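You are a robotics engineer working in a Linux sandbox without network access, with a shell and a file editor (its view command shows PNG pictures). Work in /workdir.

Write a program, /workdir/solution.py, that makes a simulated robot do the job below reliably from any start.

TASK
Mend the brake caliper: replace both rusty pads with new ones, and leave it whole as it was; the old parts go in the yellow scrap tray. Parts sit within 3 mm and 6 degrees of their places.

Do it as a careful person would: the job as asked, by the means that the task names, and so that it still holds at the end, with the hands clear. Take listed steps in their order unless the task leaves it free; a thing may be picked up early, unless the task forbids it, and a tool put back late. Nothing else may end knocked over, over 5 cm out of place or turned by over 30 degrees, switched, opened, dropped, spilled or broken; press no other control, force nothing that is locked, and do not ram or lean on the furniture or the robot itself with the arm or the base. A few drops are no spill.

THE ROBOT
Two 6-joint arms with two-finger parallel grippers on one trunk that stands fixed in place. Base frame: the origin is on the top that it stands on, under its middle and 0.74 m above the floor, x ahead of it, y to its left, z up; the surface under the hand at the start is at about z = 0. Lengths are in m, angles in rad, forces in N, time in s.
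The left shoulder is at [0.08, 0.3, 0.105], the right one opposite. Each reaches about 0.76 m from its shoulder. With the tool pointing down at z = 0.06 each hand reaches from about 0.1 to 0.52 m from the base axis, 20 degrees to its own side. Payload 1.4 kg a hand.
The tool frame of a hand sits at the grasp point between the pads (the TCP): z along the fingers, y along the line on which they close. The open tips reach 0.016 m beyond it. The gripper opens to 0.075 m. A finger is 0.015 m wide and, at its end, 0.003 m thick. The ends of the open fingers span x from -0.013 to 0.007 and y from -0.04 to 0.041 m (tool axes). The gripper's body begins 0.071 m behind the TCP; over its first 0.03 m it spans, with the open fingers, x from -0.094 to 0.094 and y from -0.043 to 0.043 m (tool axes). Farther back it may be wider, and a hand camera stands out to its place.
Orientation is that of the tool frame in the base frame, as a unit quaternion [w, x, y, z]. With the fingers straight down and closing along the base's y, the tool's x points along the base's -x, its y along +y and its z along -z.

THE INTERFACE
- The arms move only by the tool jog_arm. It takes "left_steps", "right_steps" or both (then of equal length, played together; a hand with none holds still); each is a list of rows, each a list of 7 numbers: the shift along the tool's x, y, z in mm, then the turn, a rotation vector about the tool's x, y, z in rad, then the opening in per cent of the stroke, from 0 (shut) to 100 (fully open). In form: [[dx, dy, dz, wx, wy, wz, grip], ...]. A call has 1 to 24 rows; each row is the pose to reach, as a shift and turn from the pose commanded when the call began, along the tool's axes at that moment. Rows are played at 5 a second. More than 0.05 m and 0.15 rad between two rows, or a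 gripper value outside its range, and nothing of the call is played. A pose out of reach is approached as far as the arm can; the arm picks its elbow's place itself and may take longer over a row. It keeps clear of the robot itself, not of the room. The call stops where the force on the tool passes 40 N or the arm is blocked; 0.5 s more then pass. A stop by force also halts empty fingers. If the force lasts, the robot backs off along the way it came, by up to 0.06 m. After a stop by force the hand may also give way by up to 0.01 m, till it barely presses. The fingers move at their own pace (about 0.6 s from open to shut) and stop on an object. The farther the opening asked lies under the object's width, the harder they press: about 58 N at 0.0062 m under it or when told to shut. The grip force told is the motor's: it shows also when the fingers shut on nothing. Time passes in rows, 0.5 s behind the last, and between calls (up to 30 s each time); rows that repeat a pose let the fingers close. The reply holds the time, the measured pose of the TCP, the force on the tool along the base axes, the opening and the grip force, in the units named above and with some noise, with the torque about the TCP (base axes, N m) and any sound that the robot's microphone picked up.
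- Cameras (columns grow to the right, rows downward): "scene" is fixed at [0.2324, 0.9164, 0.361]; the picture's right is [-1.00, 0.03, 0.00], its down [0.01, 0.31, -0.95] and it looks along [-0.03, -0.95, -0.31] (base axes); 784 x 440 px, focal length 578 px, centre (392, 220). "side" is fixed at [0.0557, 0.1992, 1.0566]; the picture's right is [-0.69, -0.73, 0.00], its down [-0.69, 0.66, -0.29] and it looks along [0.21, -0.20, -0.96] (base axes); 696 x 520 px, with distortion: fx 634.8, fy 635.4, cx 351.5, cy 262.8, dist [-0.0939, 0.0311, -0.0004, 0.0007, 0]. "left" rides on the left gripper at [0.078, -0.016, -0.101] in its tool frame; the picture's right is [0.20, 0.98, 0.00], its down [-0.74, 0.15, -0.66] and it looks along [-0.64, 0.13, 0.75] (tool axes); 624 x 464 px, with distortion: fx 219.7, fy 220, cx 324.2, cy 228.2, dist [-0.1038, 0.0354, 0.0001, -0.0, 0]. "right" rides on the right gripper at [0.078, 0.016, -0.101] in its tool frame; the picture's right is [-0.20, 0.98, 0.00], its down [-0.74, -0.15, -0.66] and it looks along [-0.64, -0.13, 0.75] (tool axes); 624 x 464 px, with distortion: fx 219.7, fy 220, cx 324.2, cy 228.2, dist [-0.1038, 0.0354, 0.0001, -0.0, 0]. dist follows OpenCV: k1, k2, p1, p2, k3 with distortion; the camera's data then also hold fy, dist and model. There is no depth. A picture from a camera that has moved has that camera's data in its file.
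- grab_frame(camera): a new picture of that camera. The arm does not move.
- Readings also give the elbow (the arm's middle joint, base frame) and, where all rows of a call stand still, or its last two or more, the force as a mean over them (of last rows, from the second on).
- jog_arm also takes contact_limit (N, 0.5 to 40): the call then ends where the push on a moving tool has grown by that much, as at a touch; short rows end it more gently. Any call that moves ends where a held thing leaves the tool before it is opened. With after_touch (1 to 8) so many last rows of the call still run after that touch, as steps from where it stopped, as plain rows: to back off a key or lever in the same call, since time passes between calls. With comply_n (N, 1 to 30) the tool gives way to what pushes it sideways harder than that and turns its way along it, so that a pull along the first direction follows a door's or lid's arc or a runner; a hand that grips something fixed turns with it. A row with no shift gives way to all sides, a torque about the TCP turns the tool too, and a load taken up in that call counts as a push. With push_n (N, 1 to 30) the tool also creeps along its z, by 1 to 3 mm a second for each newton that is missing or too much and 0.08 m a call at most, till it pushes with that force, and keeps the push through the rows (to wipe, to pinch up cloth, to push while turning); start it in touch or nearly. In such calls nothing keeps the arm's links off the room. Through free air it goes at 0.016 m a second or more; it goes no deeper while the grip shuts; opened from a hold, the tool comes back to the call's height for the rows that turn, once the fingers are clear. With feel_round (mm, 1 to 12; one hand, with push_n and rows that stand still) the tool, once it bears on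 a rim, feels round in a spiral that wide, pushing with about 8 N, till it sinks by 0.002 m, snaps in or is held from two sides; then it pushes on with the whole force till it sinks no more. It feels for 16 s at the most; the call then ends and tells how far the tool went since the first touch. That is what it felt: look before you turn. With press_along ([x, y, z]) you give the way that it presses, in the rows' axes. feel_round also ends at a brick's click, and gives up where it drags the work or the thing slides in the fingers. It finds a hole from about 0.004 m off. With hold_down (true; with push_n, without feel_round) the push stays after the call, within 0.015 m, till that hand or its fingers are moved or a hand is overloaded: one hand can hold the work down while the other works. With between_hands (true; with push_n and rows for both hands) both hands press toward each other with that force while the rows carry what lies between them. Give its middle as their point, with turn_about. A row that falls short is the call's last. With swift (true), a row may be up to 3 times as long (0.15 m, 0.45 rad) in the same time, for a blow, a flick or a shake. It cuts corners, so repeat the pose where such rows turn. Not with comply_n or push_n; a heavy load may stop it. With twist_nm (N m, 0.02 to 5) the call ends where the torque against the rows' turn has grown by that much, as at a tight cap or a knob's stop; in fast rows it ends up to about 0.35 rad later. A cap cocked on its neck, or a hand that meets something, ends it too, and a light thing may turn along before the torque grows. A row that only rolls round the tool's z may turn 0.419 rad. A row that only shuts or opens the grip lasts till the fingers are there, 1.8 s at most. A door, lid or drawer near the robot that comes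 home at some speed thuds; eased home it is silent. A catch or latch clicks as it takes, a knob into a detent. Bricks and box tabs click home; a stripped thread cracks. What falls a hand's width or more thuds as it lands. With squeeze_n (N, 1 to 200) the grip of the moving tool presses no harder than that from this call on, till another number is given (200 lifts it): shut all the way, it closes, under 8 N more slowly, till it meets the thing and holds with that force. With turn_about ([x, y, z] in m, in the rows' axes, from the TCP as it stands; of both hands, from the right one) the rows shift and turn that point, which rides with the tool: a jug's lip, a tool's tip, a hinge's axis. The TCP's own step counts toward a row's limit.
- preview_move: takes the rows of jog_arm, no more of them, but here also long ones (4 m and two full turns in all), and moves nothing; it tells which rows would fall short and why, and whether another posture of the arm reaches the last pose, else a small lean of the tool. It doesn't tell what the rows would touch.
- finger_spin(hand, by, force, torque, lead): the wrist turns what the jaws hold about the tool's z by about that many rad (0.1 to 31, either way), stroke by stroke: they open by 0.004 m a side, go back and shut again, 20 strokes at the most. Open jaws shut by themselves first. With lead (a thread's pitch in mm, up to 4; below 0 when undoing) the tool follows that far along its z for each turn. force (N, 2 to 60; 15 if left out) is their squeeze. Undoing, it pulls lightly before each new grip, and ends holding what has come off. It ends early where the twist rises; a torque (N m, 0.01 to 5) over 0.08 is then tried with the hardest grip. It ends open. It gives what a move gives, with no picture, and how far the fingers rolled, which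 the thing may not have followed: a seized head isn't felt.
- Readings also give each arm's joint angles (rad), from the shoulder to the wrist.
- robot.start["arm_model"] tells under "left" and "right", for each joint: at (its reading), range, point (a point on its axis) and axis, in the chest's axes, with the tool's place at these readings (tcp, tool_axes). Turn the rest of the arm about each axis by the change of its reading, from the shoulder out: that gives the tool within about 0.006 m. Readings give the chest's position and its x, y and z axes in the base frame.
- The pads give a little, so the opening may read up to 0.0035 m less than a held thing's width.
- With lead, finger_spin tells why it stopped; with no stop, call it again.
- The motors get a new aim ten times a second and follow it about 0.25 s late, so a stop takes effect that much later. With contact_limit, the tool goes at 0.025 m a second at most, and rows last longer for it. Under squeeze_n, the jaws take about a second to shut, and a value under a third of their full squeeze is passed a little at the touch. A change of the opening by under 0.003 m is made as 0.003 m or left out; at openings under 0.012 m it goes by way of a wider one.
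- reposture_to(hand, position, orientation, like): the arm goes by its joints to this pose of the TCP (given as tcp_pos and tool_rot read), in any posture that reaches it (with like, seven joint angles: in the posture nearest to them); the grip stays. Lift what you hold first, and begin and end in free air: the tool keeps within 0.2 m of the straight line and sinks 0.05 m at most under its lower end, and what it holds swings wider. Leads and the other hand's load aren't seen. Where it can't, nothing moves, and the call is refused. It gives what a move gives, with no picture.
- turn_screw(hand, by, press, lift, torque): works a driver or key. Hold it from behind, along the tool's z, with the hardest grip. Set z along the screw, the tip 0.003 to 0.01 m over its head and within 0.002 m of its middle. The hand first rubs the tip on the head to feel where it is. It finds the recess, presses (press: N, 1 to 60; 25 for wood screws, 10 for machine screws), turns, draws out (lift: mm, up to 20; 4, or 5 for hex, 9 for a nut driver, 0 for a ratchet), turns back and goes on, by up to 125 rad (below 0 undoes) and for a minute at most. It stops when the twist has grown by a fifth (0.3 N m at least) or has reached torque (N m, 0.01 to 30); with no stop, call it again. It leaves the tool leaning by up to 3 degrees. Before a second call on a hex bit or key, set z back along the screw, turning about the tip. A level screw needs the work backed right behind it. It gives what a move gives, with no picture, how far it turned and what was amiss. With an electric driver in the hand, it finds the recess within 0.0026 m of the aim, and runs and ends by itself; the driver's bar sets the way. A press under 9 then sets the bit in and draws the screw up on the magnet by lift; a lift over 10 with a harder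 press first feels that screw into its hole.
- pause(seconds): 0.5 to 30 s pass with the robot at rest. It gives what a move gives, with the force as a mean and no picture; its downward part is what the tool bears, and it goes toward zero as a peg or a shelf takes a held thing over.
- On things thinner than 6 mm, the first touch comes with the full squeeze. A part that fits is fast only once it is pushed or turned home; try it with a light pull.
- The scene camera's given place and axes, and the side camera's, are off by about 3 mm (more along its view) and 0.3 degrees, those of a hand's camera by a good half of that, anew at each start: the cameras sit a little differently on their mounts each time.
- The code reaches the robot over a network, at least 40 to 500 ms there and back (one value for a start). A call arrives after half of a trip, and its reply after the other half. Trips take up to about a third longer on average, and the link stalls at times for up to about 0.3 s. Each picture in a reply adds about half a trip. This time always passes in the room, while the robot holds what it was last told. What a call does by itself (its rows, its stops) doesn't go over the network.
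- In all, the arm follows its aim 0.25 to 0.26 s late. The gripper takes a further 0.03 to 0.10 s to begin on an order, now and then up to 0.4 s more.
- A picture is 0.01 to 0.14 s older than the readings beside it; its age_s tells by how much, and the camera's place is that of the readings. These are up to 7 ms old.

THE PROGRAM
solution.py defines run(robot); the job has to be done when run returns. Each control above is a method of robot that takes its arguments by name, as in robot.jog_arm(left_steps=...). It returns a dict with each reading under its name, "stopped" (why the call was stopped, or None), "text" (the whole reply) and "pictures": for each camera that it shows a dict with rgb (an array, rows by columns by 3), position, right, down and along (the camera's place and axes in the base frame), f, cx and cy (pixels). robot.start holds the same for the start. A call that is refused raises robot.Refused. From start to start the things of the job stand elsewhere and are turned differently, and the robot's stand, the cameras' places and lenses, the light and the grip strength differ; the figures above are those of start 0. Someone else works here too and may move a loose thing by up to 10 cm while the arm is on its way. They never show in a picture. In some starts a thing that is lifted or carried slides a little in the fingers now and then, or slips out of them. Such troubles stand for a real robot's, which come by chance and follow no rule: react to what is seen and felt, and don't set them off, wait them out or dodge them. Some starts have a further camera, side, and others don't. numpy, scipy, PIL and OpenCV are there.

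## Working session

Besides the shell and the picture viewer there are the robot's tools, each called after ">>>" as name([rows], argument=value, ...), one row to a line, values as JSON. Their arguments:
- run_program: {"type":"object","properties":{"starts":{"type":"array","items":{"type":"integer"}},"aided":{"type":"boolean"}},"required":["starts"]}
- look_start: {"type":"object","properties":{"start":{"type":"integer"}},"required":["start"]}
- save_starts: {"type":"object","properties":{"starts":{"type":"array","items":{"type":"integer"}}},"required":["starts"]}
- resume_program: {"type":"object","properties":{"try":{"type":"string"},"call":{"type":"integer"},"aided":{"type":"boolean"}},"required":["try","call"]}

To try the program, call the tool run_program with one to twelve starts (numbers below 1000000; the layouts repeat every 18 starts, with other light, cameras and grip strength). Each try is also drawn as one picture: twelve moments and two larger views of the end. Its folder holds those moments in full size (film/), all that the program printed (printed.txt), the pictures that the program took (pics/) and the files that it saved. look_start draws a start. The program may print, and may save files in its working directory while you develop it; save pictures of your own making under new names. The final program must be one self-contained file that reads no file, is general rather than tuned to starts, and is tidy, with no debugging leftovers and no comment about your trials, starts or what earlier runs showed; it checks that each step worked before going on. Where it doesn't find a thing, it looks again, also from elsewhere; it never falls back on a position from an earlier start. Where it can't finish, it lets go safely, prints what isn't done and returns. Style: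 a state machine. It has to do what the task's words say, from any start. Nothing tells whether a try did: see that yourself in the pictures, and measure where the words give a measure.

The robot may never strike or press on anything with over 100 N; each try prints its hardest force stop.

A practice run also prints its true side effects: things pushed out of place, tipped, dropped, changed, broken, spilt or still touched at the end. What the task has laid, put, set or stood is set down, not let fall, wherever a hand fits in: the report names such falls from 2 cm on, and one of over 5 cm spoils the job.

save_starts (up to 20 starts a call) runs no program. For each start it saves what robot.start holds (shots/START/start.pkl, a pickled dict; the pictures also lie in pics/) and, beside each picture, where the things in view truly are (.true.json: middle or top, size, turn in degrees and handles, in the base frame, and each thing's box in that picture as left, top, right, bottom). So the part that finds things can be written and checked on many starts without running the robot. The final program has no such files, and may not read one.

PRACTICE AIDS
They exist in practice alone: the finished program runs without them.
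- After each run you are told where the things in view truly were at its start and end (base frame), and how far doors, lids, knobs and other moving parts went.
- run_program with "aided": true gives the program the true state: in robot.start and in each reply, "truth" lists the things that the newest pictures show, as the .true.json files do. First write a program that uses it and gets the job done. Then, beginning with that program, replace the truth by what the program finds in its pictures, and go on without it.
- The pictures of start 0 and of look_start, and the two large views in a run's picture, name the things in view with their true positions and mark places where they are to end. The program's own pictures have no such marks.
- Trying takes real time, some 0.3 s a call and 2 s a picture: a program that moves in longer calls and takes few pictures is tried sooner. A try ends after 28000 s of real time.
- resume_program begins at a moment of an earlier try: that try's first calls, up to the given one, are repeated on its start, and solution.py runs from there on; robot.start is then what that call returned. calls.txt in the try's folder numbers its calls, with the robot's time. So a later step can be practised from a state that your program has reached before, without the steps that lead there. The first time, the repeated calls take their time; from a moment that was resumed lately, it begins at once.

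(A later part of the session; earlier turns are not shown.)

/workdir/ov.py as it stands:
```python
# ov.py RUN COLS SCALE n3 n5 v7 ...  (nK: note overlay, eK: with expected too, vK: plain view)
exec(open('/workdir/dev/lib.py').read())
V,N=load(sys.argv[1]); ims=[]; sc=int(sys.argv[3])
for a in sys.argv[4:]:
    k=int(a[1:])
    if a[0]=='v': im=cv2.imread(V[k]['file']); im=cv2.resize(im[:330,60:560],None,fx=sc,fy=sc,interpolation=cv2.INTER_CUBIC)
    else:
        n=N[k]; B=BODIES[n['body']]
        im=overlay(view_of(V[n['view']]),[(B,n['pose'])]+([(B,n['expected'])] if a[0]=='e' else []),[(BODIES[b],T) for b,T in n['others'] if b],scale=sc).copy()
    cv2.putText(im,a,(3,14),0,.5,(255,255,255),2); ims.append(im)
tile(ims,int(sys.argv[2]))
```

>>> run_program(starts=[9,10,14,15,16,17], aided=true)

```text
start 9: the program ran to its end; ended at 1219 s after 1073 calls; force stops 0; side effects: none; picture: runs/020_start9/film.png
truly, at the start (base frame, m): new blue pad middle [0.316, -0.225, 0.043], turned -60.0 degrees; new blue pad middle [0.377, -0.191, 0.043], turned -60.0 degrees; pad spring middle [0.26, 0.05, 0.087], turned -90.0 degrees; pad pin middle [0.252, 0.074, 0.087], turned -90.0 degrees; pad pin middle [0.252, 0.026, 0.087], turned -90.0 degrees; rusty pad middle [0.246, 0.05, 0.063], turned -90.0 degrees; rusty pad middle [0.274, 0.05, 0.063], turned 90.0 degrees; scrap top [0.22, 0.305, 0.004], turned -90.0 degrees; pad holder middle [0.346, -0.208, 0.013], turned -60.0 degrees; leaflet middle [0.484, 0.13, 0.133], turned -95.0 degrees; brake fluid bottle middle [0.58, -0.37, 0.088], turned -90.0 degrees; yellow scrap tray middle [0.22, 0.305, 0.014], turned -90.0 degrees; copper grease can middle [0.57, -0.47, 0.108], turned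 -105.0 degrees; brake pad box middle [0.57, 0.54, 0.038], turned -86.0 degrees; engine oil bottle middle [0.57, -0.7, 0.112], turned -82.0 degrees
truly, at the end (base frame, m): new blue pad middle [0.316, -0.225, 0.043], turned -60.0 degrees; new blue pad middle [0.377, -0.191, 0.043], turned -60.0 degrees; pad spring middle [0.26, 0.05, 0.087], turned -89.0 degrees; pad pin middle [0.252, 0.074, 0.087], turned -90.0 degrees; pad pin middle [0.239, 0.026, 0.087], turned -90.0 degrees; rusty pad middle [0.245, 0.05, 0.063], turned -90.0 degrees; rusty pad middle [0.274, 0.05, 0.063], turned 90.0 degrees; scrap top [0.22, 0.305, 0.004], turned -90.0 degrees; yellow scrap tray middle [0.22, 0.305, 0.014], turned -90.0 degrees; pad holder middle [0.346, -0.208, 0.013], turned -60.0 degrees; leaflet middle [0.484, 0.13, 0.133], turned -95.0 degrees; brake fluid bottle middle [0.58, -0.37, 0.088], turned -90.0 degrees; copper grease can middle [0.57, -0.47, 0.108], turned -105.0 degrees; brake pad box middle [0.57, 0.54, 0.038], turned -86.0 degrees
Trouble: the pin is not parked as it should be.
Trouble: the pin is not parked as it should be.
Trouble: the pin is not parked as it should be.
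Trouble: the pin is not where it was.
Trouble: the pin is not parked as it should be.
Trouble: the pin is not parked as it should be.
Trouble: the pin is not parked as it should be.
Trouble: the pin is not parked as it should be.
Trouble: the pin is not parked as it should be.
Trouble: the pin is not parked as it should be.
Trouble: the pin is not parked as it should be.
Trouble: the pin is not parked as it should be.
Trouble: the pin is not parked as it should be.
Trouble: the pin is not parked as it should be.
Trouble: the pin is not parked as it should be.
Trouble: the pin is not parked as it should be.
Not done, as these are not in their places: old pad, old pad, new pad, new pad, pin.

start 10: the program ran to its end; ended at 484 s after 409 calls; force stops 0; side effects: none; picture: runs/020_start10/film.png
truly, at the start (base frame, m): new blue pad middle [0.117, -0.037, 0.043], turned -119.0 degrees; new blue pad middle [0.178, -0.071, 0.043], turned -119.0 degrees; pad spring middle [0.26, 0.1, 0.087], turned -90.0 degrees; pad pin middle [0.252, 0.124, 0.087], turned -90.0 degrees; pad pin middle [0.252, 0.076, 0.087], turned -90.0 degrees; rusty pad middle [0.246, 0.1, 0.063], turned -90.0 degrees; rusty pad middle [0.274, 0.1, 0.063], turned 90.0 degrees; scrap top [0.22, 0.355, 0.004], turned -90.0 degrees; leaflet middle [0.466, 0.25, 0.133], turned -78.0 degrees; yellow scrap tray middle [0.22, 0.355, 0.014], turned -90.0 degrees; brake fluid bottle middle [0.58, -0.32, 0.088], turned -90.0 degrees; copper grease can middle [0.57, -0.42, 0.108], turned -105.0 degrees; pad holder middle [0.147, -0.054, 0.013], turned -119.0 degrees; engine oil bottle middle [0.57, -0.65, 0.112], turned -82.0 degrees; brake pad box middle [0.57, 0.59, 0.038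], turned -86.0 degrees
truly, at the end (base frame, m): new blue pad middle [0.246, 0.101, 0.063], turned -90.0 degrees; new blue pad middle [0.274, 0.1, 0.063], turned 90.0 degrees; pad spring middle [0.26, 0.1, 0.087], turned -90.0 degrees; pad pin middle [0.252, 0.124, 0.087], turned -90.0 degrees; pad pin middle [0.252, 0.076, 0.087], turned -90.0 degrees; rusty pad middle [0.23, 0.321, 0.012], turned 16.0 degrees; rusty pad middle [0.227, 0.408, 0.012], turned -153.0 degrees; scrap top [0.22, 0.355, 0.004], turned -90.0 degrees; yellow scrap tray middle [0.22, 0.355, 0.014], turned -90.0 degrees; leaflet middle [0.466, 0.25, 0.133], turned -78.0 degrees; pad holder middle [0.147, -0.054, 0.013], turned -119.0 degrees; brake fluid bottle middle [0.58, -0.32, 0.088], turned -90.0 degrees; copper grease can middle [0.57, -0.42, 0.108], turned -105.0 degrees; brake pad box middle [0.57, 0.59, 0.038], turned -86.0 degrees
Both pads are replaced, and the caliper is whole again.

start 14: the program ran to its end; ended at 1206 s after 627 calls; force stops 0; side effects: none; picture: runs/020_start14/film.png
truly, at the start (base frame, m): new blue pad middle [0.313, -0.182, 0.043], turned -80.0 degrees; new blue pad middle [0.382, -0.169, 0.043], turned -80.0 degrees; pad spring middle [0.36, 0.05, 0.087], turned -90.0 degrees; pad pin middle [0.352, 0.074, 0.087], turned -90.0 degrees; pad pin middle [0.352, 0.026, 0.087], turned -90.0 degrees; rusty pad middle [0.346, 0.05, 0.063], turned -90.0 degrees; rusty pad middle [0.374, 0.05, 0.063], turned 90.0 degrees; scrap top [0.32, 0.305, 0.004], turned -90.0 degrees; yellow scrap tray middle [0.32, 0.305, 0.014], turned -90.0 degrees; pad holder middle [0.348, -0.175, 0.013], turned -80.0 degrees; leaflet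 middle [0.579, 0.148, 0.133], turned -89.0 degrees; brake fluid bottle middle [0.68, -0.37, 0.088], turned -90.0 degrees; copper grease can middle [0.67, -0.47, 0.108], turned -105.0 degrees; brake pad box middle [0.67, 0.54, 0.038], turned -86.0 degrees
truly, at the end (base frame, m): new blue pad middle [0.346, 0.051, 0.063], turned -90.0 degrees; new blue pad middle [0.279, -0.154, 0.021], turned -75.0 degrees; pad spring middle [0.194, 0.128, 0.006], turned 15.0 degrees; pad pin middle [0.282, 0.074, 0.084], turned -90.0 degrees; pad pin middle [0.28, 0.026, 0.083], turned -90.0 degrees; rusty pad middle [0.32, 0.257, 0.012], turned 4.0 degrees; rusty pad middle [0.322, 0.353, 0.012], turned 174.0 degrees; scrap top [0.32, 0.305, 0.004], turned -90.0 degrees; yellow scrap tray middle [0.32, 0.305, 0.014], turned -90.0 degrees; pad holder middle [0.348, -0.175, 0.013], turned -80.0 degrees; leaflet middle [0.579, 0.148, 0.133], turned -89.0 degrees; brake fluid bottle middle [0.68, -0.37, 0.088], turned -90.0 degrees; copper grease can middle [0.67, -0.47, 0.108], turned -105.0 degrees
Trouble: something slipped out of the left hand.
Trouble: the new pad is not where it was.
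Trouble: the new pad is not where it was.
Trouble: the new pad is not where it was.
Trouble: the new pad is not where it was.
Trouble: the new pad is not where it was.
Trouble: the new pad is not where it was.
Trouble: the new pad is not where it was.
Trouble: the new pad is not where it was.
Trouble: the new pad is not where it was.
Trouble: the new pad is not where it was.
Trouble: the new pad is not where it was.
Trouble: the new pad is not where it was.
Trouble: the new pad is not where it was.
Trouble: the new pad is not where it was.
Trouble: the new pad is not where it was.
Trouble: the new pad is not where it was.
Trouble: the new pad is not where it was.
Trouble: the new pad is not where it was.
Trouble: the new pad is not where it was.
Trouble: the new pad is not where it was.
Trouble: the new pad is not where it was.
Trouble: the new pad is not where it was.
Not done, as these are not in their places: new pad, spring, pin, pin.

start 15: the program ran to its end; ended at 517 s after 456 calls; force stops 0; side effects: none; picture: runs/020_start15/film.png
truly, at the start (base frame, m): new blue pad middle [0.28, -0.091, 0.043], turned -115.0 degrees; new blue pad middle [0.344, -0.121, 0.043], turned -115.0 degrees; pad spring middle [0.36, 0.15, 0.087], turned -90.0 degrees; pad pin middle [0.352, 0.174, 0.087], turned -90.0 degrees; pad pin middle [0.352, 0.126, 0.087], turned -90.0 degrees; rusty pad middle [0.346, 0.15, 0.063], turned -90.0 degrees; rusty pad middle [0.374, 0.15, 0.063], turned 90.0 degrees; scrap top [0.32, 0.405, 0.004], turned -90.0 degrees; yellow scrap tray middle [0.32, 0.405, 0.014], turned -90.0 degrees; leaflet middle [0.559, 0.136, 0.133], turned -78.0 degrees; pad holder middle [0.312, -0.106, 0.013], turned -115.0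 degrees; copper grease can middle [0.67, -0.37, 0.108], turned -105.0 degrees; brake fluid bottle middle [0.68, -0.27, 0.088], turned -90.0 degrees; engine oil bottle middle [0.67, -0.6, 0.112], turned -82.0 degrees; brake pad box middle [0.67, 0.64, 0.038], turned -86.0 degrees
truly, at the end (base frame, m): new blue pad middle [0.346, 0.15, 0.063], turned -90.0 degrees; new blue pad middle [0.374, 0.15, 0.063], turned 90.0 degrees; pad spring middle [0.361, 0.149, 0.087], turned -90.0 degrees; pad pin middle [0.352, 0.174, 0.087], turned -90.0 degrees; pad pin middle [0.352, 0.126, 0.087], turned -90.0 degrees; rusty pad middle [0.334, 0.359, 0.012], turned 17.0 degrees; rusty pad middle [0.319, 0.454, 0.012], turned 175.0 degrees; scrap top [0.32, 0.405, 0.004], turned -90.0 degrees; yellow scrap tray middle [0.32, 0.405, 0.014], turned -90.0 degrees; pad holder middle [0.312, -0.106, 0.013], turned -115.0 degrees; leaflet middle [0.559, 0.136, 0.133], turned -78.0 degrees; copper grease can middle [0.67, -0.37, 0.108], turned -105.0 degrees; brake fluid bottle middle [0.68, -0.27, 0.088], turned -90.0 degrees
Trouble: something slipped out of the left hand.
Both pads are replaced, and the caliper is whole again.

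start 16: the program ran to its end; ended at 503 s after 422 calls; force stops 0; side effects: none; picture: runs/020_start16/film.png
truly, at the start (base frame, m): new blue pad middle [0.351, -0.086, 0.043], turned -78.0 degrees; new blue pad middle [0.419, -0.071, 0.043], turned -78.0 degrees; pad spring middle [0.36, 0.15, 0.087], turned -90.0 degrees; pad pin middle [0.352, 0.174, 0.087], turned -90.0 degrees; pad pin middle [0.352, 0.126, 0.087], turned -90.0 degrees; rusty pad middle [0.346, 0.15, 0.063], turned -90.0 degrees; rusty pad middle [0.374, 0.15, 0.063], turned 90.0 degrees; scrap top [0.32, 0.405, 0.004], turned -90.0 degrees; yellow scrap tray middle [0.32, 0.405, 0.014], turned -90.0 degrees; leaflet middle [0.581, 0.305, 0.133], turned -83.0 degrees; pad holder middle [0.385, -0.078, 0.013], turned -78.0 degrees; copper grease can middle [0.67, -0.37, 0.108], turned -105.0 degrees; brake fluid bottle middle [0.68, -0.27, 0.088], turned -90.0 degrees; engine oil bottle middle [0.67, -0.6, 0.112], turned -82.0 degrees; brake pad box middle [0.67, 0.64, 0.038], turned -86.0 degrees
truly, at the end (base frame, m): new blue pad middle [0.346, 0.151, 0.063], turned -90.0 degrees; new blue pad middle [0.374, 0.151, 0.063], turned 90.0 degrees; pad spring middle [0.362, 0.151, 0.087], turned -90.0 degrees; pad pin middle [0.352, 0.174, 0.087], turned -90.0 degrees; pad pin middle [0.352, 0.126, 0.087], turned -90.0 degrees; rusty pad middle [0.303, 0.364, 0.012], turned 18.0 degrees; rusty pad middle [0.32, 0.454, 0.012], turned 175.0 degrees; scrap top [0.32, 0.405, 0.004], turned -90.0 degrees; yellow scrap tray middle [0.32, 0.405, 0.014], turned -90.0 degrees; pad holder middle [0.385, -0.078, 0.013], turned -78.0 degrees; leaflet middle [0.581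, 0.305, 0.133], turned -83.0 degrees; copper grease can middle [0.67, -0.37, 0.108], turned -105.0 degrees; brake fluid bottle middle [0.68, -0.27, 0.088], turned -90.0 degrees
Both pads are replaced, and the caliper is whole again.

start 17: the program ran to its end; ended at 613 s after 429 calls; force stops 1, the hardest at 40 N; side effects: none; picture: runs/020_start17/film.png
truly, at the start (base frame, m): new blue pad middle [0.268, -0.216, 0.043], turned -64.0 degrees; new blue pad middle [0.332, -0.186, 0.043], turned -64.0 degrees; pad spring middle [0.31, 0.0, 0.087], turned -90.0 degrees; pad pin middle [0.302, 0.024, 0.087], turned -90.0 degrees; pad pin middle [0.302, -0.024, 0.087], turned -90.0 degrees; rusty pad middle [0.296, 0.0, 0.063], turned -90.0 degrees; rusty pad middle [0.324, 0.0, 0.063], turned 90.0 degrees; scrap top [0.27, 0.255, 0.004], turned -90.0 degrees; yellow scrap tray middle [0.27, 0.255, 0.014], turned -90.0 degrees; pad holder middle [0.3, -0.201, 0.013], turned -64.0 degrees; brake fluid bottle middle [0.63, -0.42, 0.088], turned -90.0 degrees; brake pad box middle [0.62, 0.49, 0.038], turned -86.0 degrees; copper grease can middle [0.62, -0.52, 0.108], turned -105.0 degrees; leaflet middle [0.549, 0.014, 0.133], turned -100.0 degrees
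truly, at the end (base frame, m): new blue pad middle [0.296, 0.001, 0.063], turned -90.0 degrees; new blue pad middle [0.145, -0.044, 0.008], turned 159.0 degrees; pad spring middle [0.146, 0.073, 0.006], turned -45.0 degrees; pad pin middle [0.231, 0.025, 0.084], turned -91.0 degrees; pad pin middle [0.231, -0.023, 0.084], turned -91.0 degrees; rusty pad middle [0.28, 0.204, 0.012], turned -14.0 degrees; rusty pad middle [0.284, 0.308, 0.012], turned 179.0 degrees; scrap top [0.27, 0.255, 0.004], turned -90.0 degrees; yellow scrap tray middle [0.27, 0.255, 0.014], turned -90.0 degrees; pad holder middle [0.301, -0.2, 0.013], turned -65.0 degrees; brake fluid bottle middle [0.63, -0.42, 0.088], turned -90.0 degrees; leaflet middle [0.549, 0.014, 0.133], turned -100.0 degrees; copper grease can middle [0.62, -0.52, 0.108], turned -105.0 degrees; brake pad box middle [0.62, 0.49, 0.038], turned -86.0 degrees
Trouble: something slipped out of the left hand.
Trouble: the left hand was stopped: stopped in row 3 (left hand): the arm was blocked (hand on something outside); the commanded pose is now the measured one.
Trouble: the fingers missed the new pad.
Trouble: the fingers missed the new pad.
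Trouble: the left hand was stopped: stopped in row 4 (right hand): the force on the tool passed its limit at 40 N (the readings are from after the stop) (hand on the other arm); the commanded pose is now the measured one.
Trouble: something slipped out of the right hand.
Trouble: there is no way to take the new pad.
Trouble: there is no way to take the new pad.
Trouble: there is no way to take the new pad.
Trouble: there is no way to take the new pad.
Trouble: there is no way to take the new pad.
Trouble: there is no way to take the new pad.
Trouble: there is no way to take the new pad.
Trouble: there is no way to take the new pad.
Trouble: there is no way to take the new pad.
Trouble: there is no way to take the new pad.
Trouble: there is no way to take the new pad.
Trouble: there is no way to take the new pad.
Trouble: there is no way to take the new pad.
Trouble: there is no way to take the new pad.
Trouble: there is no way to take the new pad.
Trouble: there is no way to take the new pad.
Not done, as these are not in their places: new pad, spring, pin, pin.
```

```bash
cd /workdir && grep -vE "^  #" runs/020_start9/out.txt | sed -n 1,40p | cut -c1-330; echo; grep -n -B14 -A42 -m1 "TROUBLE" runs/020_start14/out.txt | cut -c1-200
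```

```text
== survey None None 0.0
calibrate left 0.92 [-1.36  0.87 -0.67]
calibrate right 0.8 [ 0.78 -0.22  1.06]
discover caliper [(0.77, array([264.,  36.,   0.]), 0), (0.72, array([262.,  28.,   0.]), 0), (0.68, array([264.,  36.,   0.]), 10)]
identify [0.76 0.74 0.23 0.26]
discover tray [(0.85, array([212., 306.,   0.]), 0), (0.85, array([210., 316.,   0.]), 20), (0.84, array([210., 316.,   0.]), 10)]
identify [0.79 0.04 0.23 0.44 0.18]
discover holder [(0.83, array([ 346., -204.,    0.]), 30), (0.82, array([ 344., -208.,    0.]), 30), (0.82, array([ 346., -204.,    0.]), 40)]
identify [0.91 0.91 0.92 0.91 0.91]
== take pin -1 28.6
preview left [97. 25. 94.] left hand would fall short: row 17, 18, 19 (row 17: the arm would meet the robot's body; short by 0.022 m and 0.052 rad; no clear posture reaches the 
preview right [97. 25. 94.] right hand would fall short: row 15, 16, 17, 18 (row 15: the arm would meet the robot's body; short by 0.014 m and 0.035 rad; another posture of the a
grasp pin 13.3 [0.2 0.5 0.1 0.2 0.0 0.3]
== park_pin pin -1 40.6
  slide 4 F0.0 [3.5 -0.4 -0.2 -0.1 -0.4 0.5] [1.6, 0.9, -0.1]  [(0, 0, 87, 0.0, 0)]
  slide 6 F1.2 [3.9 -1.0 -0.4 0.0 -0.7 0.5] [4.3, 1.2, 0.7]  [(0, 0, 87, 0.0, 0)]
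  slide 7 F2.5 [4.3 -0.8 -0.2 0.1 -0.9 0.3] [6.3, -1.5, 0.1]  [(0, 0, 87, 0.0, 0)]
  slide 7 F4.0 [3.9 -1.0 -0.7 0.1 -1.3 0.2] [9.2, -0.6, -0.2]  [(0, 0, 87, 0.0, 0)]
  slide 8 F5.3 [4.4 -0.5 -0.4 0.1 -1.4 0.1] [8.8, -1.3, -0.2]  [(0, 0, 87, 0.0, 0)]
  slide 9 F6.9 [3.2 -0.4 -0.6 0.0 -1.3 0.1] [10.5, -1.9, 0.5]  [(1, 0, 87, 0.0, 0)]
  slide 11 F8.0 [1.9 -0.4 -0.2 0.1 -1.1 -0.1] [11.2, -0.6, 0.5]  [(4, 0, 87, 0.0, 0)]
  slide 14 F8.7 [2.4 -0.4 -0.6 -0.1 -1.1 0.1] [11.1, 0.7, 0.1]  [(7, 0, 87, 0.0, 0)]
  slide 16 F9.5 [2.4 -0.3 -0.6 0.1 -0.9 -0.2] [11.1, 1.5, 0.2]  [(9, 0, 87, 0.0, 0)]
  slide 19 F10.4 [1.2 0.1 -0.5 0.1 -0.8 -0.5] [10.1, -0.2, 1.2]  [(12, 0, 87, 0.0, 0)]
  slide 22 F10.8 [0.3 -0.1 -0.3 0.1 -0.6 -0.2] [9.8, 1.2, 0.4]  [(17, 0, 87, 0.0, 0)]
  slide 27 F11.0 [-0.6 -0.2 -0.4 0.3 -0.6 -0.3] [11.7, 1.2, 0.9]  [(23, 0, 87, 0.0, 0)]
  slide 32 F10.8 [0.7 0.1 -0.1 0.4 -0.5 -0.5] [10.6, 0.9, 0.2]  [(27, 0, 87, 0.0, 0)]
TEXT clock: 53.4 | left_tcp_pos: [0.1619, 0.0172, 0.0966] | left_tool_rot: [0.261, 0.012, 0.965, -0.014] | left_force: [10.8, 1.6, 0.6] | left_ft_torque: [-0.01, -0.2, 0.0] | left_grip_width: 0.0133 | left_grip_force: 60.7 | left_joint angles: [1.372, 0.01, 0.0, 1.934, 1.045, 2.08, 1.309] | left_elbow: [0.0641, 0.2781, 0.369] | 
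  slide 37 F11.1 [4.8 0.2 -0.1 0.4 -0.4 -0.5] [10.8, 1.6, 0.6]  [(27, 0, 87, 0.0, 0)]
TEXT clock: 54.3 | left_tcp_pos: [0.1606, 0.017, 0.0962] | left_tool_rot: [0.261, 0.011, 0.965, -0.014] | left_force: [11.0, -0.7, 1.2] | left_ft_torque: [0.0, -0.22, 0.01] | left_grip_width: 0.0133 | left_grip_force: 59.8 | left_joint angles: [1.377, 0.009, 0.0, 1.937, 1.047, 2.082, 1.314] | left_elbow: [0.0641, 0.2781, 0.369] 
  slide 37 F12.8 [3.7 -0.0 -0.5 0.4 -0.4 -0.4] [11.0, -0.7, 1.2]  [(29, 0, 87, 0.0, 0)]
TEXT clock: 55.2 | left_tcp_pos: [0.1606, 0.017, 0.0961] | left_tool_rot: [0.261, 0.012, 0.965, -0.014] | left_force: [11.3, -1.4, 1.4] | left_ft_torque: [-0.02, -0.27, 0.02] | left_grip_width: 0.0133 | left_grip_force: 60.2 | left_joint angles: [1.377, 0.009, 0.0, 1.937, 1.047, 2.082, 1.314] | left_elbow: [0.0641, 0.2781, 0.369
  slide 38 F14.1 [5.0 -0.0 -0.6 0.4 -0.4 -0.5] [11.3, -1.4, 1.4]  [(29, 0, 87, 0.0, 0)]
TEXT clock: 56.1 | left_tcp_pos: [0.1606, 0.017, 0.0961] | left_tool_rot: [0.261, 0.012, 0.965, -0.014] | left_force: [10.5, 0.2, 1.3] | left_ft_torque: [-0.01, -0.2, 0.0] | left_grip_width: 0.0133 | left_grip_force: 59.8 | left_joint angles: [1.377, 0.009, 0.0, 1.937, 1.047, 2.082, 1.314] | left_elbow: [0.0641, 0.2781, 0.369] |
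  slide 38 F15.8 [5.0 -0.0 -0.6 0.4 -0.4 -0.5] [10.5, 0.2, 1.3]  [(29, 0, 87, 0.0, 0)]
TEXT clock: 57.0 | left_tcp_pos: [0.1605, 0.017, 0.0961] | left_tool_rot: [0.261, 0.012, 0.965, -0.014] | left_force: [10.3, -0.7, 1.7] | left_ft_torque: [0.01, -0.18, 0.05] | left_grip_width: 0.0133 | left_grip_force: 59.8 | left_joint angles: [1.377, 0.009, 0.0, 1.937, 1.047, 2.082, 1.314] | left_elbow: [0.0641, 0.2781, 0.369]
  slide 38 F17.5 [4.9 -0.0 -0.6 0.4 -0.4 -0.5] [10.3, -0.7, 1.7]  [(29, 0, 87, 0.0, 0)]
TEXT clock: 57.9 | left_tcp_pos: [0.1605, 0.0171, 0.0961] | left_tool_rot: [0.261, 0.012, 0.965, -0.014] | left_force: [9.8, -0.9, 2.0] | left_ft_torque: [0.02, -0.18, 0.04] | left_grip_width: 0.0133 | left_grip_force: 60.3 | left_joint angles: [1.377, 0.009, 0.0, 1.937, 1.047, 2.082, 1.314] | left_elbow: [0.0641, 0.2781, 0.369]
  slide 38 F19.2 [4.9 0.1 -0.6 0.4 -0.4 -0.5] [9.8, -0.9, 2.0]  [(29, 0, 87, 0.0, 0)]
TEXT clock: 58.8 | left_tcp_pos: [0.1605, 0.0171, 0.0961] | left_tool_rot: [0.261, 0.012, 0.965, -0.014] | left_force: [9.9, 0.0, 1.3] | left_ft_torque: [-0.01, -0.18, 0.0] | left_grip_width: 0.0133 | left_grip_force: 60.1 | left_joint angles: [1.377, 0.009, 0.0, 1.937, 1.047, 2.082, 1.314] | left_elbow: [0.0641, 0.2781, 0.369] 

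239-  lower 16 [-0.0 0.2 17.0 -0.1 0.1 -0.0] [0.4, -0.3, -1.6]
240-  lower 4 [-0.2 0.3 5.1 -0.2 0.1 0.0] [0.2, -0.5, 5.7]
241-  lower 2 [2.1 -0.6 4.4 -0.3 -0.5 0.1] [-1.0, 0.9, 10.4]
242-  lower -1 [2.0 -0.6 4.1 -0.3 -0.6 0.1] [-1.8, -0.8, 16.0]
243-  #52 n96 new pad q0.95 n264 l0.91 [3.4 -0.0 0.7 0.6 -0.2 0.5] 
244-== take new pad 1 296.9
245-  #53 n97 new pad q0.88 n320 l0.88 [5.3 -3.1 1.1 -0.8 0.1 -0.4] 
246-  #54 n98 new pad q0.95 n281 l0.87 [0.9 -0.2 1.3 -0.1 -0.1 0.1] 
247-  #55 n99 new pad q0.90 n232 l0.85 [0.2 -0.7 -0.0 -0.0 -0.0 -0.0] 
248-grasp new pad 4.8 [0.5 0.0 -0.5 -0.0 0.1 0.2]
249-  #56 n100 new pad q0.92 n153 l0.90 [-0.0 -0.1 0.6 -0.1 -0.2 -0.4] 
250-    in hand [0.3 0.0 -0.6 0.1 -0.2 0.4] 4.8
251-== seat_pad new pad 1 312.1
252-TEXT clock: 314.4 | left_tcp_pos: [0.2127, -0.106, 0.1785] | left_tool_rot: [0.236, 0.162, 0.957, -0.05] | left_force: [-0.1, -2.4, 0.1] | left_ft_torque: [0.02, 0.01, -0.02] | left_grip_width: 0.
253:TROUBLE something slipped out of the left hand [([-14, 1, 63], -90.0, 0), ([-81, -204, 21], -75.0, 66)]
254-== regroup new pad 1 314.4
255-== look_for new pad 1 314.4
256-  #57 n101 holder q0.69 n369 l0.65 [1.7 3.6 1.3 0.1 -0.1 -0.1] BAD
257-  #57 n102 holder q0.59 n267 l0.64 [-1.7 2.8 0.1 0.2 0.2 0.2] 
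258-  #57 n103 caliper q0.77 n725 l0.82 [-1.0 1.6 0.9 0.1 -0.0 0.3] 
259-discover new pad [(0.89, array([ 263., -147.,   -0.]), -15), (0.88, array([ 262., -149.,   -0.]), 0), (0.83, array([ 241., -160.,   -0.]), 15)]
260-identify [0.03 0.   0.23 0.23 0.32 0.19 0.32]
261-  #58 n104 holder q0.69 n390 l0.69 [3.2 -0.6 0.2 -0.0 0.0 -0.1] 
262-discover new pad [(0.79, array([ 267., -153.,   -0.]), 0), (0.78, array([ 267., -148.,   -0.]), -15), (0.7, array([ 174., -143.,   -0.]), -180)]
263-identify [0.05 0.   0.51 0.03 0.   0.   0.01]
264-  #59 n105 holder q0.64 n282 l0.48 [0.0 3.7 -0.4 0.1 0.1 -0.2] BAD
265-  #59 n106 holder q0.65 n287 l0.49 [-0.3 3.7 -0.1 0.3 -0.0 0.1] 
266-  #59 n107 caliper q0.80 n976 l0.86 [-1.2 0.2 0.5 0.1 -0.0 0.2] 
267-discover new pad [(0.9, array([ 253., -140.,    0.]), -45), (0.9, array([ 248., -141.,    0.]), -30), (0.8, array([ 239., -135.,   -0.]), -45)]
268-identify [0.   0.   0.05 0.17 0.08 0.19 0.17]
269-  #60 n108 holder q0.69 n361 l0.55 [0.1 -0.9 -0.4 -0.0 0.1 -0.1] BAD
270-  #60 n109 holder q0.66 n357 l0.55 [0.0 -0.8 -0.2 -0.0 0.0 -0.1] 
271-  #60 n110 caliper q0.78 n946 l0.88 [-1.0 -0.2 -0.1 -0.0 -0.0 0.0] 
272-discover new pad [(0.93, array([ 255., -145.,   -0.]), -30), (0.91, array([ 253., -144.,   -0.]), -45), (0.83, array([ 241., -150.,   -0.]), 15)]
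273-identify [0.   0.   0.13 0.07 0.17 0.05 0.14]
274-  #61 n111 holder q0.75 n270 l0.70 [-0.9 0.1 -0.4 -0.0 0.1 -0.2] BAD
275-  #61 n112 holder q0.74 n255 l0.70 [-0.9 0.1 -0.4 -0.0 0.1 -0.1] 
276-  #61 n113 caliper q0.85 n870 l0.82 [-0.2 0.1 0.1 0.0 -0.1 0.0] 
277-discover new pad [(0.87, array([ 263., -163.,   -0.]), 60), (0.87, array([ 197., -151.,   -0.]), 180), (0.85, array([ 257., -162.,   -0.]), 45)]
278-identify [0.1  0.   0.04 0.02 0.03 0.12 0.  ]
279-  #62 n114 holder q0.74 n390 l0.65 [-0.2 -1.3 -1.1 -0.1 0.3 0.3] BAD
280-  #62 n115 holder q0.74 n376 l0.66 [-0.3 -1.3 -1.0 -0.1 0.2 0.1] 
281-discover new pad [(0.82, array([ 226., -226.,    0.]), -150), (0.81, array([ 231., -233.,    0.]), -135), (0.8, array([ 206., -227.,    0.]), -165)]
282-identify [0.07 0.   0.02 0.01 0.01 0.02 0.06]
283-  #63 n116 caliper q0.79 n837 l0.86 [-0.4 -2.8 0.1 -0.2 0.0 -0.1] 
284-discover new pad [(0.81, array([ 261., -132.,   -0.]), -90), (0.8, array([ 266., -128.,   -0.]), -75), (0.77, array([ 269., -134.,   -0.]), -90)]
285-identify [0.02 0.   0.55 0.51 0.57 0.11 0.21]
286-  #63 n117 new pad q0.68 n71 l0.87 [-1.6 -4.2 0.1 -0.0 0.0 2.6] 
287-found new pad table [267.8 -138.2 0.0 -0.0 -0.0 -87.4] [([-14, 1, 63], -90.0, 0), ([-81, -204, 21], -75.0, 66)]
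288-== take new pad 1 369.6
289-stopover right 25.0 22.23 0 16.4 87.79
290-  #64 n118 new pad q0.25 n49 l0.46 [-3.0 17.0 0.5 0.0 -0.1 10.6] BAD
291-  #64 n119 new pad q0.05 n12 l0.47 [0.1 2.5 0.0 -0.3 -0.0 3.1] BAD
292-TROUBLE the new pad is not where it was [([-14, 1, 63], -90.0, 0), ([-81, -204, 21], -75.0, 66)]
293-== regroup new pad 1 380.6
294-== look_for new pad 1 380.6
295-  #65 n120 holder q0.67 n377 l0.67 [0.0 -0.4 0.4 0.0 -0.0 -0.2] BAD
```

```bash
cd /workdir && grep -vE "^  #|lower|slide" runs/020_start17/out.txt | grep -n -B6 -A62 -m1 "TROUBLE"  | cut -c1-220; grep -h TEXT runs/020_start1[056]/out.txt | cut -c1-250
```

```text
36-tray 24.21 0.5
37-    in hand [-0.2 -0.1 2.3 0.1 0.1 -0.0] 4.8
38-laid [([-30, 204, 12], -14.0, 90), ([14, 0, 63], 90.0, 0)]
39-== take old pad 1 152.6
40-grasp old pad 4.8 [-0.4 0.1 -0.2 -0.2 -0.1 0.2]
41-TEXT clock: 165.6 | left_tcp_pos: [0.3281, 0.001, 0.1414] | left_tool_rot: [0.195, 0.684, 0.678, -0.184] | left_force: [-1.0, 1.2, -1.7] | left_ft_torque: [-0.06, -0.03, -0.03] | left_grip_width: 0.0 | left_grip_force
42:TROUBLE something slipped out of the left hand [([-30, 204, 12], -14.0, 90), ([14, 1, 63], 90.0, 0)]
43-== regroup old pad 1 165.6
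44-== look_for old pad 1 165.6
45-discover old pad [(0.67, array([389., -67.,  15.]), 165), (0.6, array([ 338., -142.,   -0.]), -105), (0.59, array([358., -55.,  -0.]), -120)]
46-identify [0.78 0.   0.02 0.12 0.03]
47-found old pad seated [327.5 -2.7 30.0 -0.0 0.2 179.3] [([-30, 204, 12], -14.0, 90), ([14, 1, 63], 90.0, 0)]
48-== take old pad 1 168.4
49-grasp old pad 4.8 [-0.5 -0.2 0.3 0.1 -0.1 -0.1]
50-    in hand [-0.1 -0.0 -0.2 -0.2 -0.0 -0.1] 4.8
51-== lay_in_tray old pad 1 179.2
52-    in hand [0.0 -0.0 0.0 -0.2 -0.3 -0.3] 4.8
53-tray 15.69 0.5
54-    in hand [0.1 -0.0 -0.3 -0.1 -0.1 -0.2] 4.8
55-TEXT clock: 198.2 | left_tcp_pos: [0.2726, 0.2708, 0.0546] | left_tool_rot: [0.225, 0.126, 0.834, 0.488] | left_force: [-0.2, 1.3, 1.7] | left_ft_torque: [0.04, 0.04, -0.01] | left_grip_width: 0.03 | left_grip_force: 
56-TROUBLE the left hand was stopped: stopped in row 3 (left hand): the arm was blocked (hand on something outside); the commanded pose is now the measured one [([-30, 204, 12], -14.0, 90), ([-26, 303, 23], 179.0, 68)]
57-== regroup old pad 1 198.2
58-== take new pad -1 199.4
59-stopover left 11.71 25.0 0 17.82 38.51
60-grasp new pad 0.0 [-10.7 6.1 -6.8 1.8 2.3 -0.5]
61-TROUBLE the fingers missed the new pad [([-42, -217, 43], -65.0, 0), ([22, -186, 43], -65.0, 0)]
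62-== regroup new pad -1 216.2
63-== take new pad -1 217.2
64-stopover left 10.86 25.0 0 17.82 38.56
65-grasp new pad 0.0 [-10.3 4.9 -6.4 1.9 2.2 -0.9]
66-TROUBLE the fingers missed the new pad [([-41, -216, 43], -65.0, 0), ([23, -186, 43], -65.0, 0)]
67-== regroup new pad -1 231.0
68-== take new pad -1 232.0
69-stopover left 10.56 25.0 0 17.82 38.46
70-TEXT clock: 238.2 | left_tcp_pos: [0.2709, -0.249, 0.1287] | left_tool_rot: [0.375, 0.473, 0.76, -0.241] | left_force: [-1.6, 2.6, -1.4] | left_ft_torque: [-0.05, -0.02, 0.02] | left_grip_width: 0.024 | left_grip_forc
71-TROUBLE the left hand was stopped: stopped in row 4 (right hand): the force on the tool passed its limit at 40 N (the readings are from after the stop) (hand on the other arm); the commanded pose is now the measured o
72-== regroup new pad -1 238.2
73-== take new pad -1 239.2
74-stopover left 10.26 25.0 0 17.82 38.39
75-grasp new pad 4.8 [-0.6 0.8 -0.6 0.1 0.2 0.1]
76-    in hand [-0.0 0.1 -0.6 0.3 -0.2 -0.1] 4.8
77-== set_down new pad -1 250.4
78-spot [ 155. -125.] 30.0 1.0
79-bare 0.83 0.92
80-== take new pad -1 265.4
81-grasp new pad 4.8 [-0.3 -0.2 -0.6 0.1 -0.1 -0.2]
82-    in hand [0.7 0.3 -1.0 -0.0 0.1 0.3] 4.8
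83-== seat_pad new pad -1 276.1
84-    in hand [1.0 0.2 -0.9 -0.0 0.3 0.4] 4.8
85-    in hand [1.3 0.3 -0.9 0.1 0.5 0.3] 4.8
86-    in hand [1.5 0.3 -1.0 0.2 0.7 0.3] 4.8
87-fitted [-0.1 0.2 -0.0 -0.1 -0.4 0.0] [([-14, 1, 63], -90.0, 0), ([22, -186, 43], -65.0, 0)]
88-== take new pad 1 309.6
89-stopover right 9.26 11.72 0 10.93 35.85
90-TEXT clock: 316.2 | left_tcp_pos: [0.2662, 0.2987, 0.1837] | left_tool_rot: [0.015, 0.015, 1.0, 0.013] | left_force: [-0.4, 0.6, -0.4] | left_ft_torque: [0.01, -0.03, -0.02] | left_grip_width: 0.0198 | left_grip_force
91-RESYNC right [ 18.27 -25.02 -11.94  -0.11  -0.06  -0.02]
92-grasp new pad 4.8 [0.5 -0.2 -0.4 -0.1 0.2 0.2]
93-    in hand [-0.5 0.1 0.1 -0.0 0.3 0.2] 4.8
94-== set_down new pad 1 329.0
95-spot [ 155. -110.] -105.0 1.0
96-bare 0.7 0.98
97-== take new pad 1 348.6
98-preview left [ 149. -104.   66.] left hand would fall short: row 1 (row 1: joint 4 at its end (1 is at the shoulder); short by 0.008 m and 0.035 rad; another posture of the arm reache
99-stopover left 17.8 25.0 0 25.0 50.26
100-preview left [ 149. -104.   66.] left hand would fall short: row 1 (row 1: joint 4 at its end (1 is at the shoulder); short by 0.008 m and 0.035 rad; another posture of the arm reache
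101-stopover right 12.34 13.39 0 12.04 35.36
102-grasp new pad 4.8 [0.1 -0.1 0.2 0.2 0.1 0.2]
103-    in hand [-0.1 0.0 0.0 -0.2 -0.5 0.0] 4.8
104-== set_down new pad 1 364.3
TEXT clock: 171.4 | left_tcp_pos: [0.2282, 0.2764, 0.1174] | left_tool_rot: [0.179, -0.009, 0.883, 0.434] | left_force: [-0.3, 1.2, -2.1] | left_ft_torque: [-0.03, -0.04, -0.01] | left_grip_width: 0.0298 | left_grip_force: 0.1 | left_joint angles: [0
TEXT clock: 364.7 | left_tcp_pos: [0.2075, 0.0709, 0.1784] | left_tool_rot: [0.125, 0.178, 0.976, -0.025] | left_force: [-0.9, 1.6, -2.0] | left_ft_torque: [-0.03, 0.01, -0.01] | left_grip_width: 0.0347 | left_grip_force: 0.0 | left_joint angles: [0.
```

```bash
cd /workdir && grep -E "TEXT" runs/020_start17/out.txt | sed -n 2,4p | cut -c1-420; for f in runs/01[4-9]*/out.txt runs/020*/out.txt; do grep -H -B3 "slipped" $f | grep -E "==|slipped" | cut -c1-190 | sed 's/out.txt//'; done; sed -n '150,162p' runs/020_start17/calls.txt; ls runs/020_start17
```

```text
TEXT clock: 198.2 | left_tcp_pos: [0.2726, 0.2708, 0.0546] | left_tool_rot: [0.225, 0.126, 0.834, 0.488] | left_force: [-0.2, 1.3, 1.7] | left_ft_torque: [0.04, 0.04, -0.01] | left_grip_width: 0.03 | left_grip_force: 0.0 | left_joint angles: [0.803, 0.222, 0.0, 2.276, 1.084, 2.655, 0.77] | left_elbow: [0.114, 0.2437, 0.3629] | right_tcp_pos: [0.2605, -0.2972, 0.1783] | right_tool_rot: [0.031, 0.004, 0.999, 0.009] | r
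TEXT clock: 238.2 | left_tcp_pos: [0.2709, -0.249, 0.1287] | left_tool_rot: [0.375, 0.473, 0.76, -0.241] | left_force: [-1.6, 2.6, -1.4] | left_ft_torque: [-0.05, -0.02, 0.02] | left_grip_width: 0.024 | left_grip_force: 0.0 | left_joint angles: [1.218, 0.609, 0.0, 1.253, 0.356, 1.642, 0.068] | left_elbow: [0.119, 0.1388, 0.321] | right_tcp_pos: [0.2802, -0.3219, 0.1737] | right_tool_rot: [0.063, 0.011, 0.996, -0.057]
TEXT clock: 316.2 | left_tcp_pos: [0.2662, 0.2987, 0.1837] | left_tool_rot: [0.015, 0.015, 1.0, 0.013] | left_force: [-0.4, 0.6, -0.4] | left_ft_torque: [0.01, -0.03, -0.02] | left_grip_width: 0.0198 | left_grip_force: 0.1 | left_joint angles: [0.028, -0.086, 0.0, 1.669, 1.531, 1.597, -0.002] | left_elbow: [0.0569, 0.3, 0.3679] | left hand out of reach, approached as far as the arm can: row 1 (row 1: joint 4 at its e
runs/014_start4/:TROUBLE something slipped out of the left hand [([-14, -1, 63], -90.0, 0), ([14, 0, 63], 90.0, 0)]
runs/017_start3/:TROUBLE something slipped out of the left hand [([-130, -82, 33], -15.0, 0), ([89, -250, 43], -79.0, 0)]
runs/017_start3/:TROUBLE something slipped out of the right hand [([-14, 0, 63], -90.0, 0), ([88, -249, 43], -78.0, 0)]
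runs/017_start6/:TROUBLE something slipped out of the left hand [([-14, 0, 63], -90.0, 0), ([13, -195, 33], 149.0, 0)]
runs/017_start6/-== seat_spring spring 0 387.8
runs/017_start6/:TROUBLE something slipped out of the left hand [([-225, 62, 6], 40.0, 0)]
runs/018_start10/-== regroup new pad 1 318.7
runs/018_start10/-== seat_pad new pad 1 318.7
runs/018_start10/:TROUBLE something slipped out of the left hand [([-14, 1, 63], -90.0, 0), ([48, -125, 14], 168.0, 81)]
runs/020_start14/-== seat_pad new pad 1 312.1
runs/020_start14/:TROUBLE something slipped out of the left hand [([-14, 1, 63], -90.0, 0), ([-81, -204, 21], -75.0, 66)]
runs/020_start15/-== seat_spring spring 0 361.7
runs/020_start15/:TROUBLE something slipped out of the left hand [([-159, -63, 6], -95.0, 0)]
runs/020_start17/:TROUBLE something slipped out of the left hand [([-30, 204, 12], -14.0, 90), ([14, 1, 63], 90.0, 0)]
runs/020_start17/-== set_down new pad 1 364.3
runs/020_start17/:TROUBLE something slipped out of the right hand [([-14, 1, 63], -90.0, 0), ([-165, -44, 8], 159.0, 90)]
150 162.7 s jog_arm
151 164.1 s jog_arm
152 165.6 s jog_arm
153 165.7 s preview_move
154 168.4 s jog_arm
155 168.5 s grab_frame
156 173.1 s jog_arm
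157 173.1 s grab_frame
158 174.7 s jog_arm
159 174.9 s grab_frame
160 176.8 s jog_arm
161 179.2 s jog_arm
162 179.2 s grab_frame
calls.txt
film
film.png
log.pkl
out.txt
pics
printed.txt
solution.py
```

View /workdir/runs/020_start14/film.png

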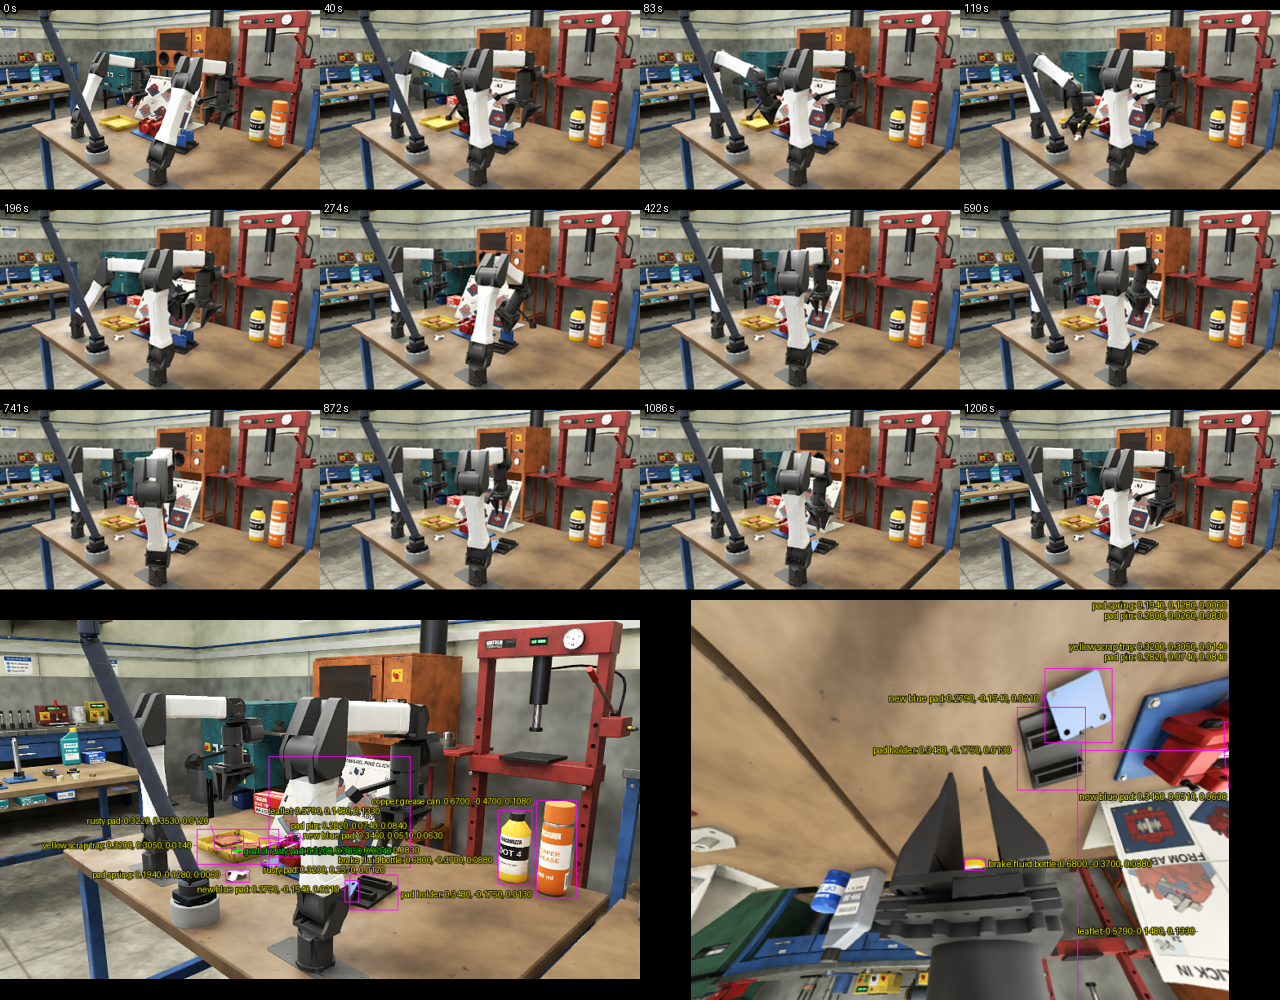

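```bash
cd /workdir && grep -A26 "slipped out of the right" runs/020_start17/out.txt | cut -c1-260; grep -E "TEXT" runs/020_start17/out.txt | sed -n 4p | cut -c300-; grep -n " 19[0-9]\.[0-9] s" runs/020_start17/calls.txt
```

```text
TROUBLE something slipped out of the right hand [([-14, 1, 63], -90.0, 0), ([-165, -44, 8], 159.0, 90)]
== regroup new pad 1 366.3
== look_for new pad 1 366.3
  #66 n117 holder q0.84 n482 l0.91 [1.6 5.7 1.1 -0.0 -0.0 -0.2] 
  #66 n118 caliper q0.76 n601 l0.83 [-1.7 4.2 1.6 0.4 0.1 0.1] 
discover new pad [(0.6, array([135., -67.,   0.]), -105), (0.58, array([133., -67.,   0.]), -90), (0.56, array([132., -76.,   0.]), -105)]
identify [0.03 0.   0.12 0.17 0.72 0.01 0.67]
  #66 n119 new pad q0.71 n219 l0.39 [-4.3 1.4 0.1 -0.1 -0.2 -7.2] 
found new pad table [127.5 -74.7 0.1 -85.2 -57.5 -85.4] [([-14, 1, 63], -90.0, 0), ([-165, -44, 8], 159.0, 90)]
== take new pad 1 370.4
stopover left 4.93 9.92 1 9.92 49.34
preview left [141. -42.  24.] left hand would fall short: row 1 (row 1: joint 4 at its end (1 is at the shoulder); short by 0.007 m and 0.035 rad; another posture of the arm reache
TROUBLE there is no way to take the new pad [([-14, 1, 63], -90.0, 0), ([-165, -44, 8], 159.0, 90)]
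== regroup new pad 1 380.1
== look_for new pad 1 380.1
  #67 n120 holder q0.85 n414 l0.94 [-0.3 1.1 0.0 0.1 0.1 0.1] 
  #67 n121 caliper q0.79 n758 l0.82 [0.4 0.2 0.5 0.1 -0.0 -0.3] 
discover new pad [(0.57, array([134., -67.,   0.]), -105), (0.56, array([129., -64.,   0.]), -120), (0.56, array([ 74., -98.,   0.]), -150)]
identify [0.02 0.   0.25 0.18 0.01 0.01 0.79]
  #67 n122 new pad q0.80 n119 l0.24 [-3.2 -2.4 -0.5 -0.8 1.0 -6.6] 
found new pad table [124.5 -82.0 14.5 -53.3 79.4 53.3] [([-14, 1, 63], -90.0, 0), ([-165, -44, 8], 159.0, 90)]
== take new pad 1 383.8
stopover left 1.66 6.69 1 6.69 44.85
preview left [138. -49.  20.] left hand would fall short: row 1 (row 1: joint 4 at its end (1 is at the shoulder); short by 0.007 m and 0.035 rad; another posture of the arm reache
TROUBLE there is no way to take the new pad [([-14, 1, 63], -90.0, 0), ([-165, -44, 8], 159.0, 90)]
== regroup new pad 1 393.5
== look_for new pad 1 393.5
t_elbow: [0.0569, 0.3, 0.3679] | left hand out of reach, approached as far as the arm can: row 1 (row 1: joint 4 at its end 
168:168 190.1 s jog_arm
169:169 190.8 s jog_arm
170:170 191.6 s jog_arm
171:171 192.5 s jog_arm
172:172 193.4 s jog_arm
173:173 194.2 s jog_arm
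174:174 195.0 s jog_arm
175:175 195.8 s jog_arm
176:176 197.2 s jog_arm
177:177 198.2 s jog_arm
178:178 199.4 s jog_arm
179:179 199.7 s preview_move
```

```bash
cd /workdir && python ov.py 020_start17 3 4 n119 n122 v66 && cp v/c.png v/c1.png && python ov.py 020_start14 3 1 v57 v58 v60 v61 v63 v64 && python -c "
import cv2,numpy as np
a=cv2.imread('v/c1.png'); print(a.shape)"
```

```text
(1322, 2842, 3)
```

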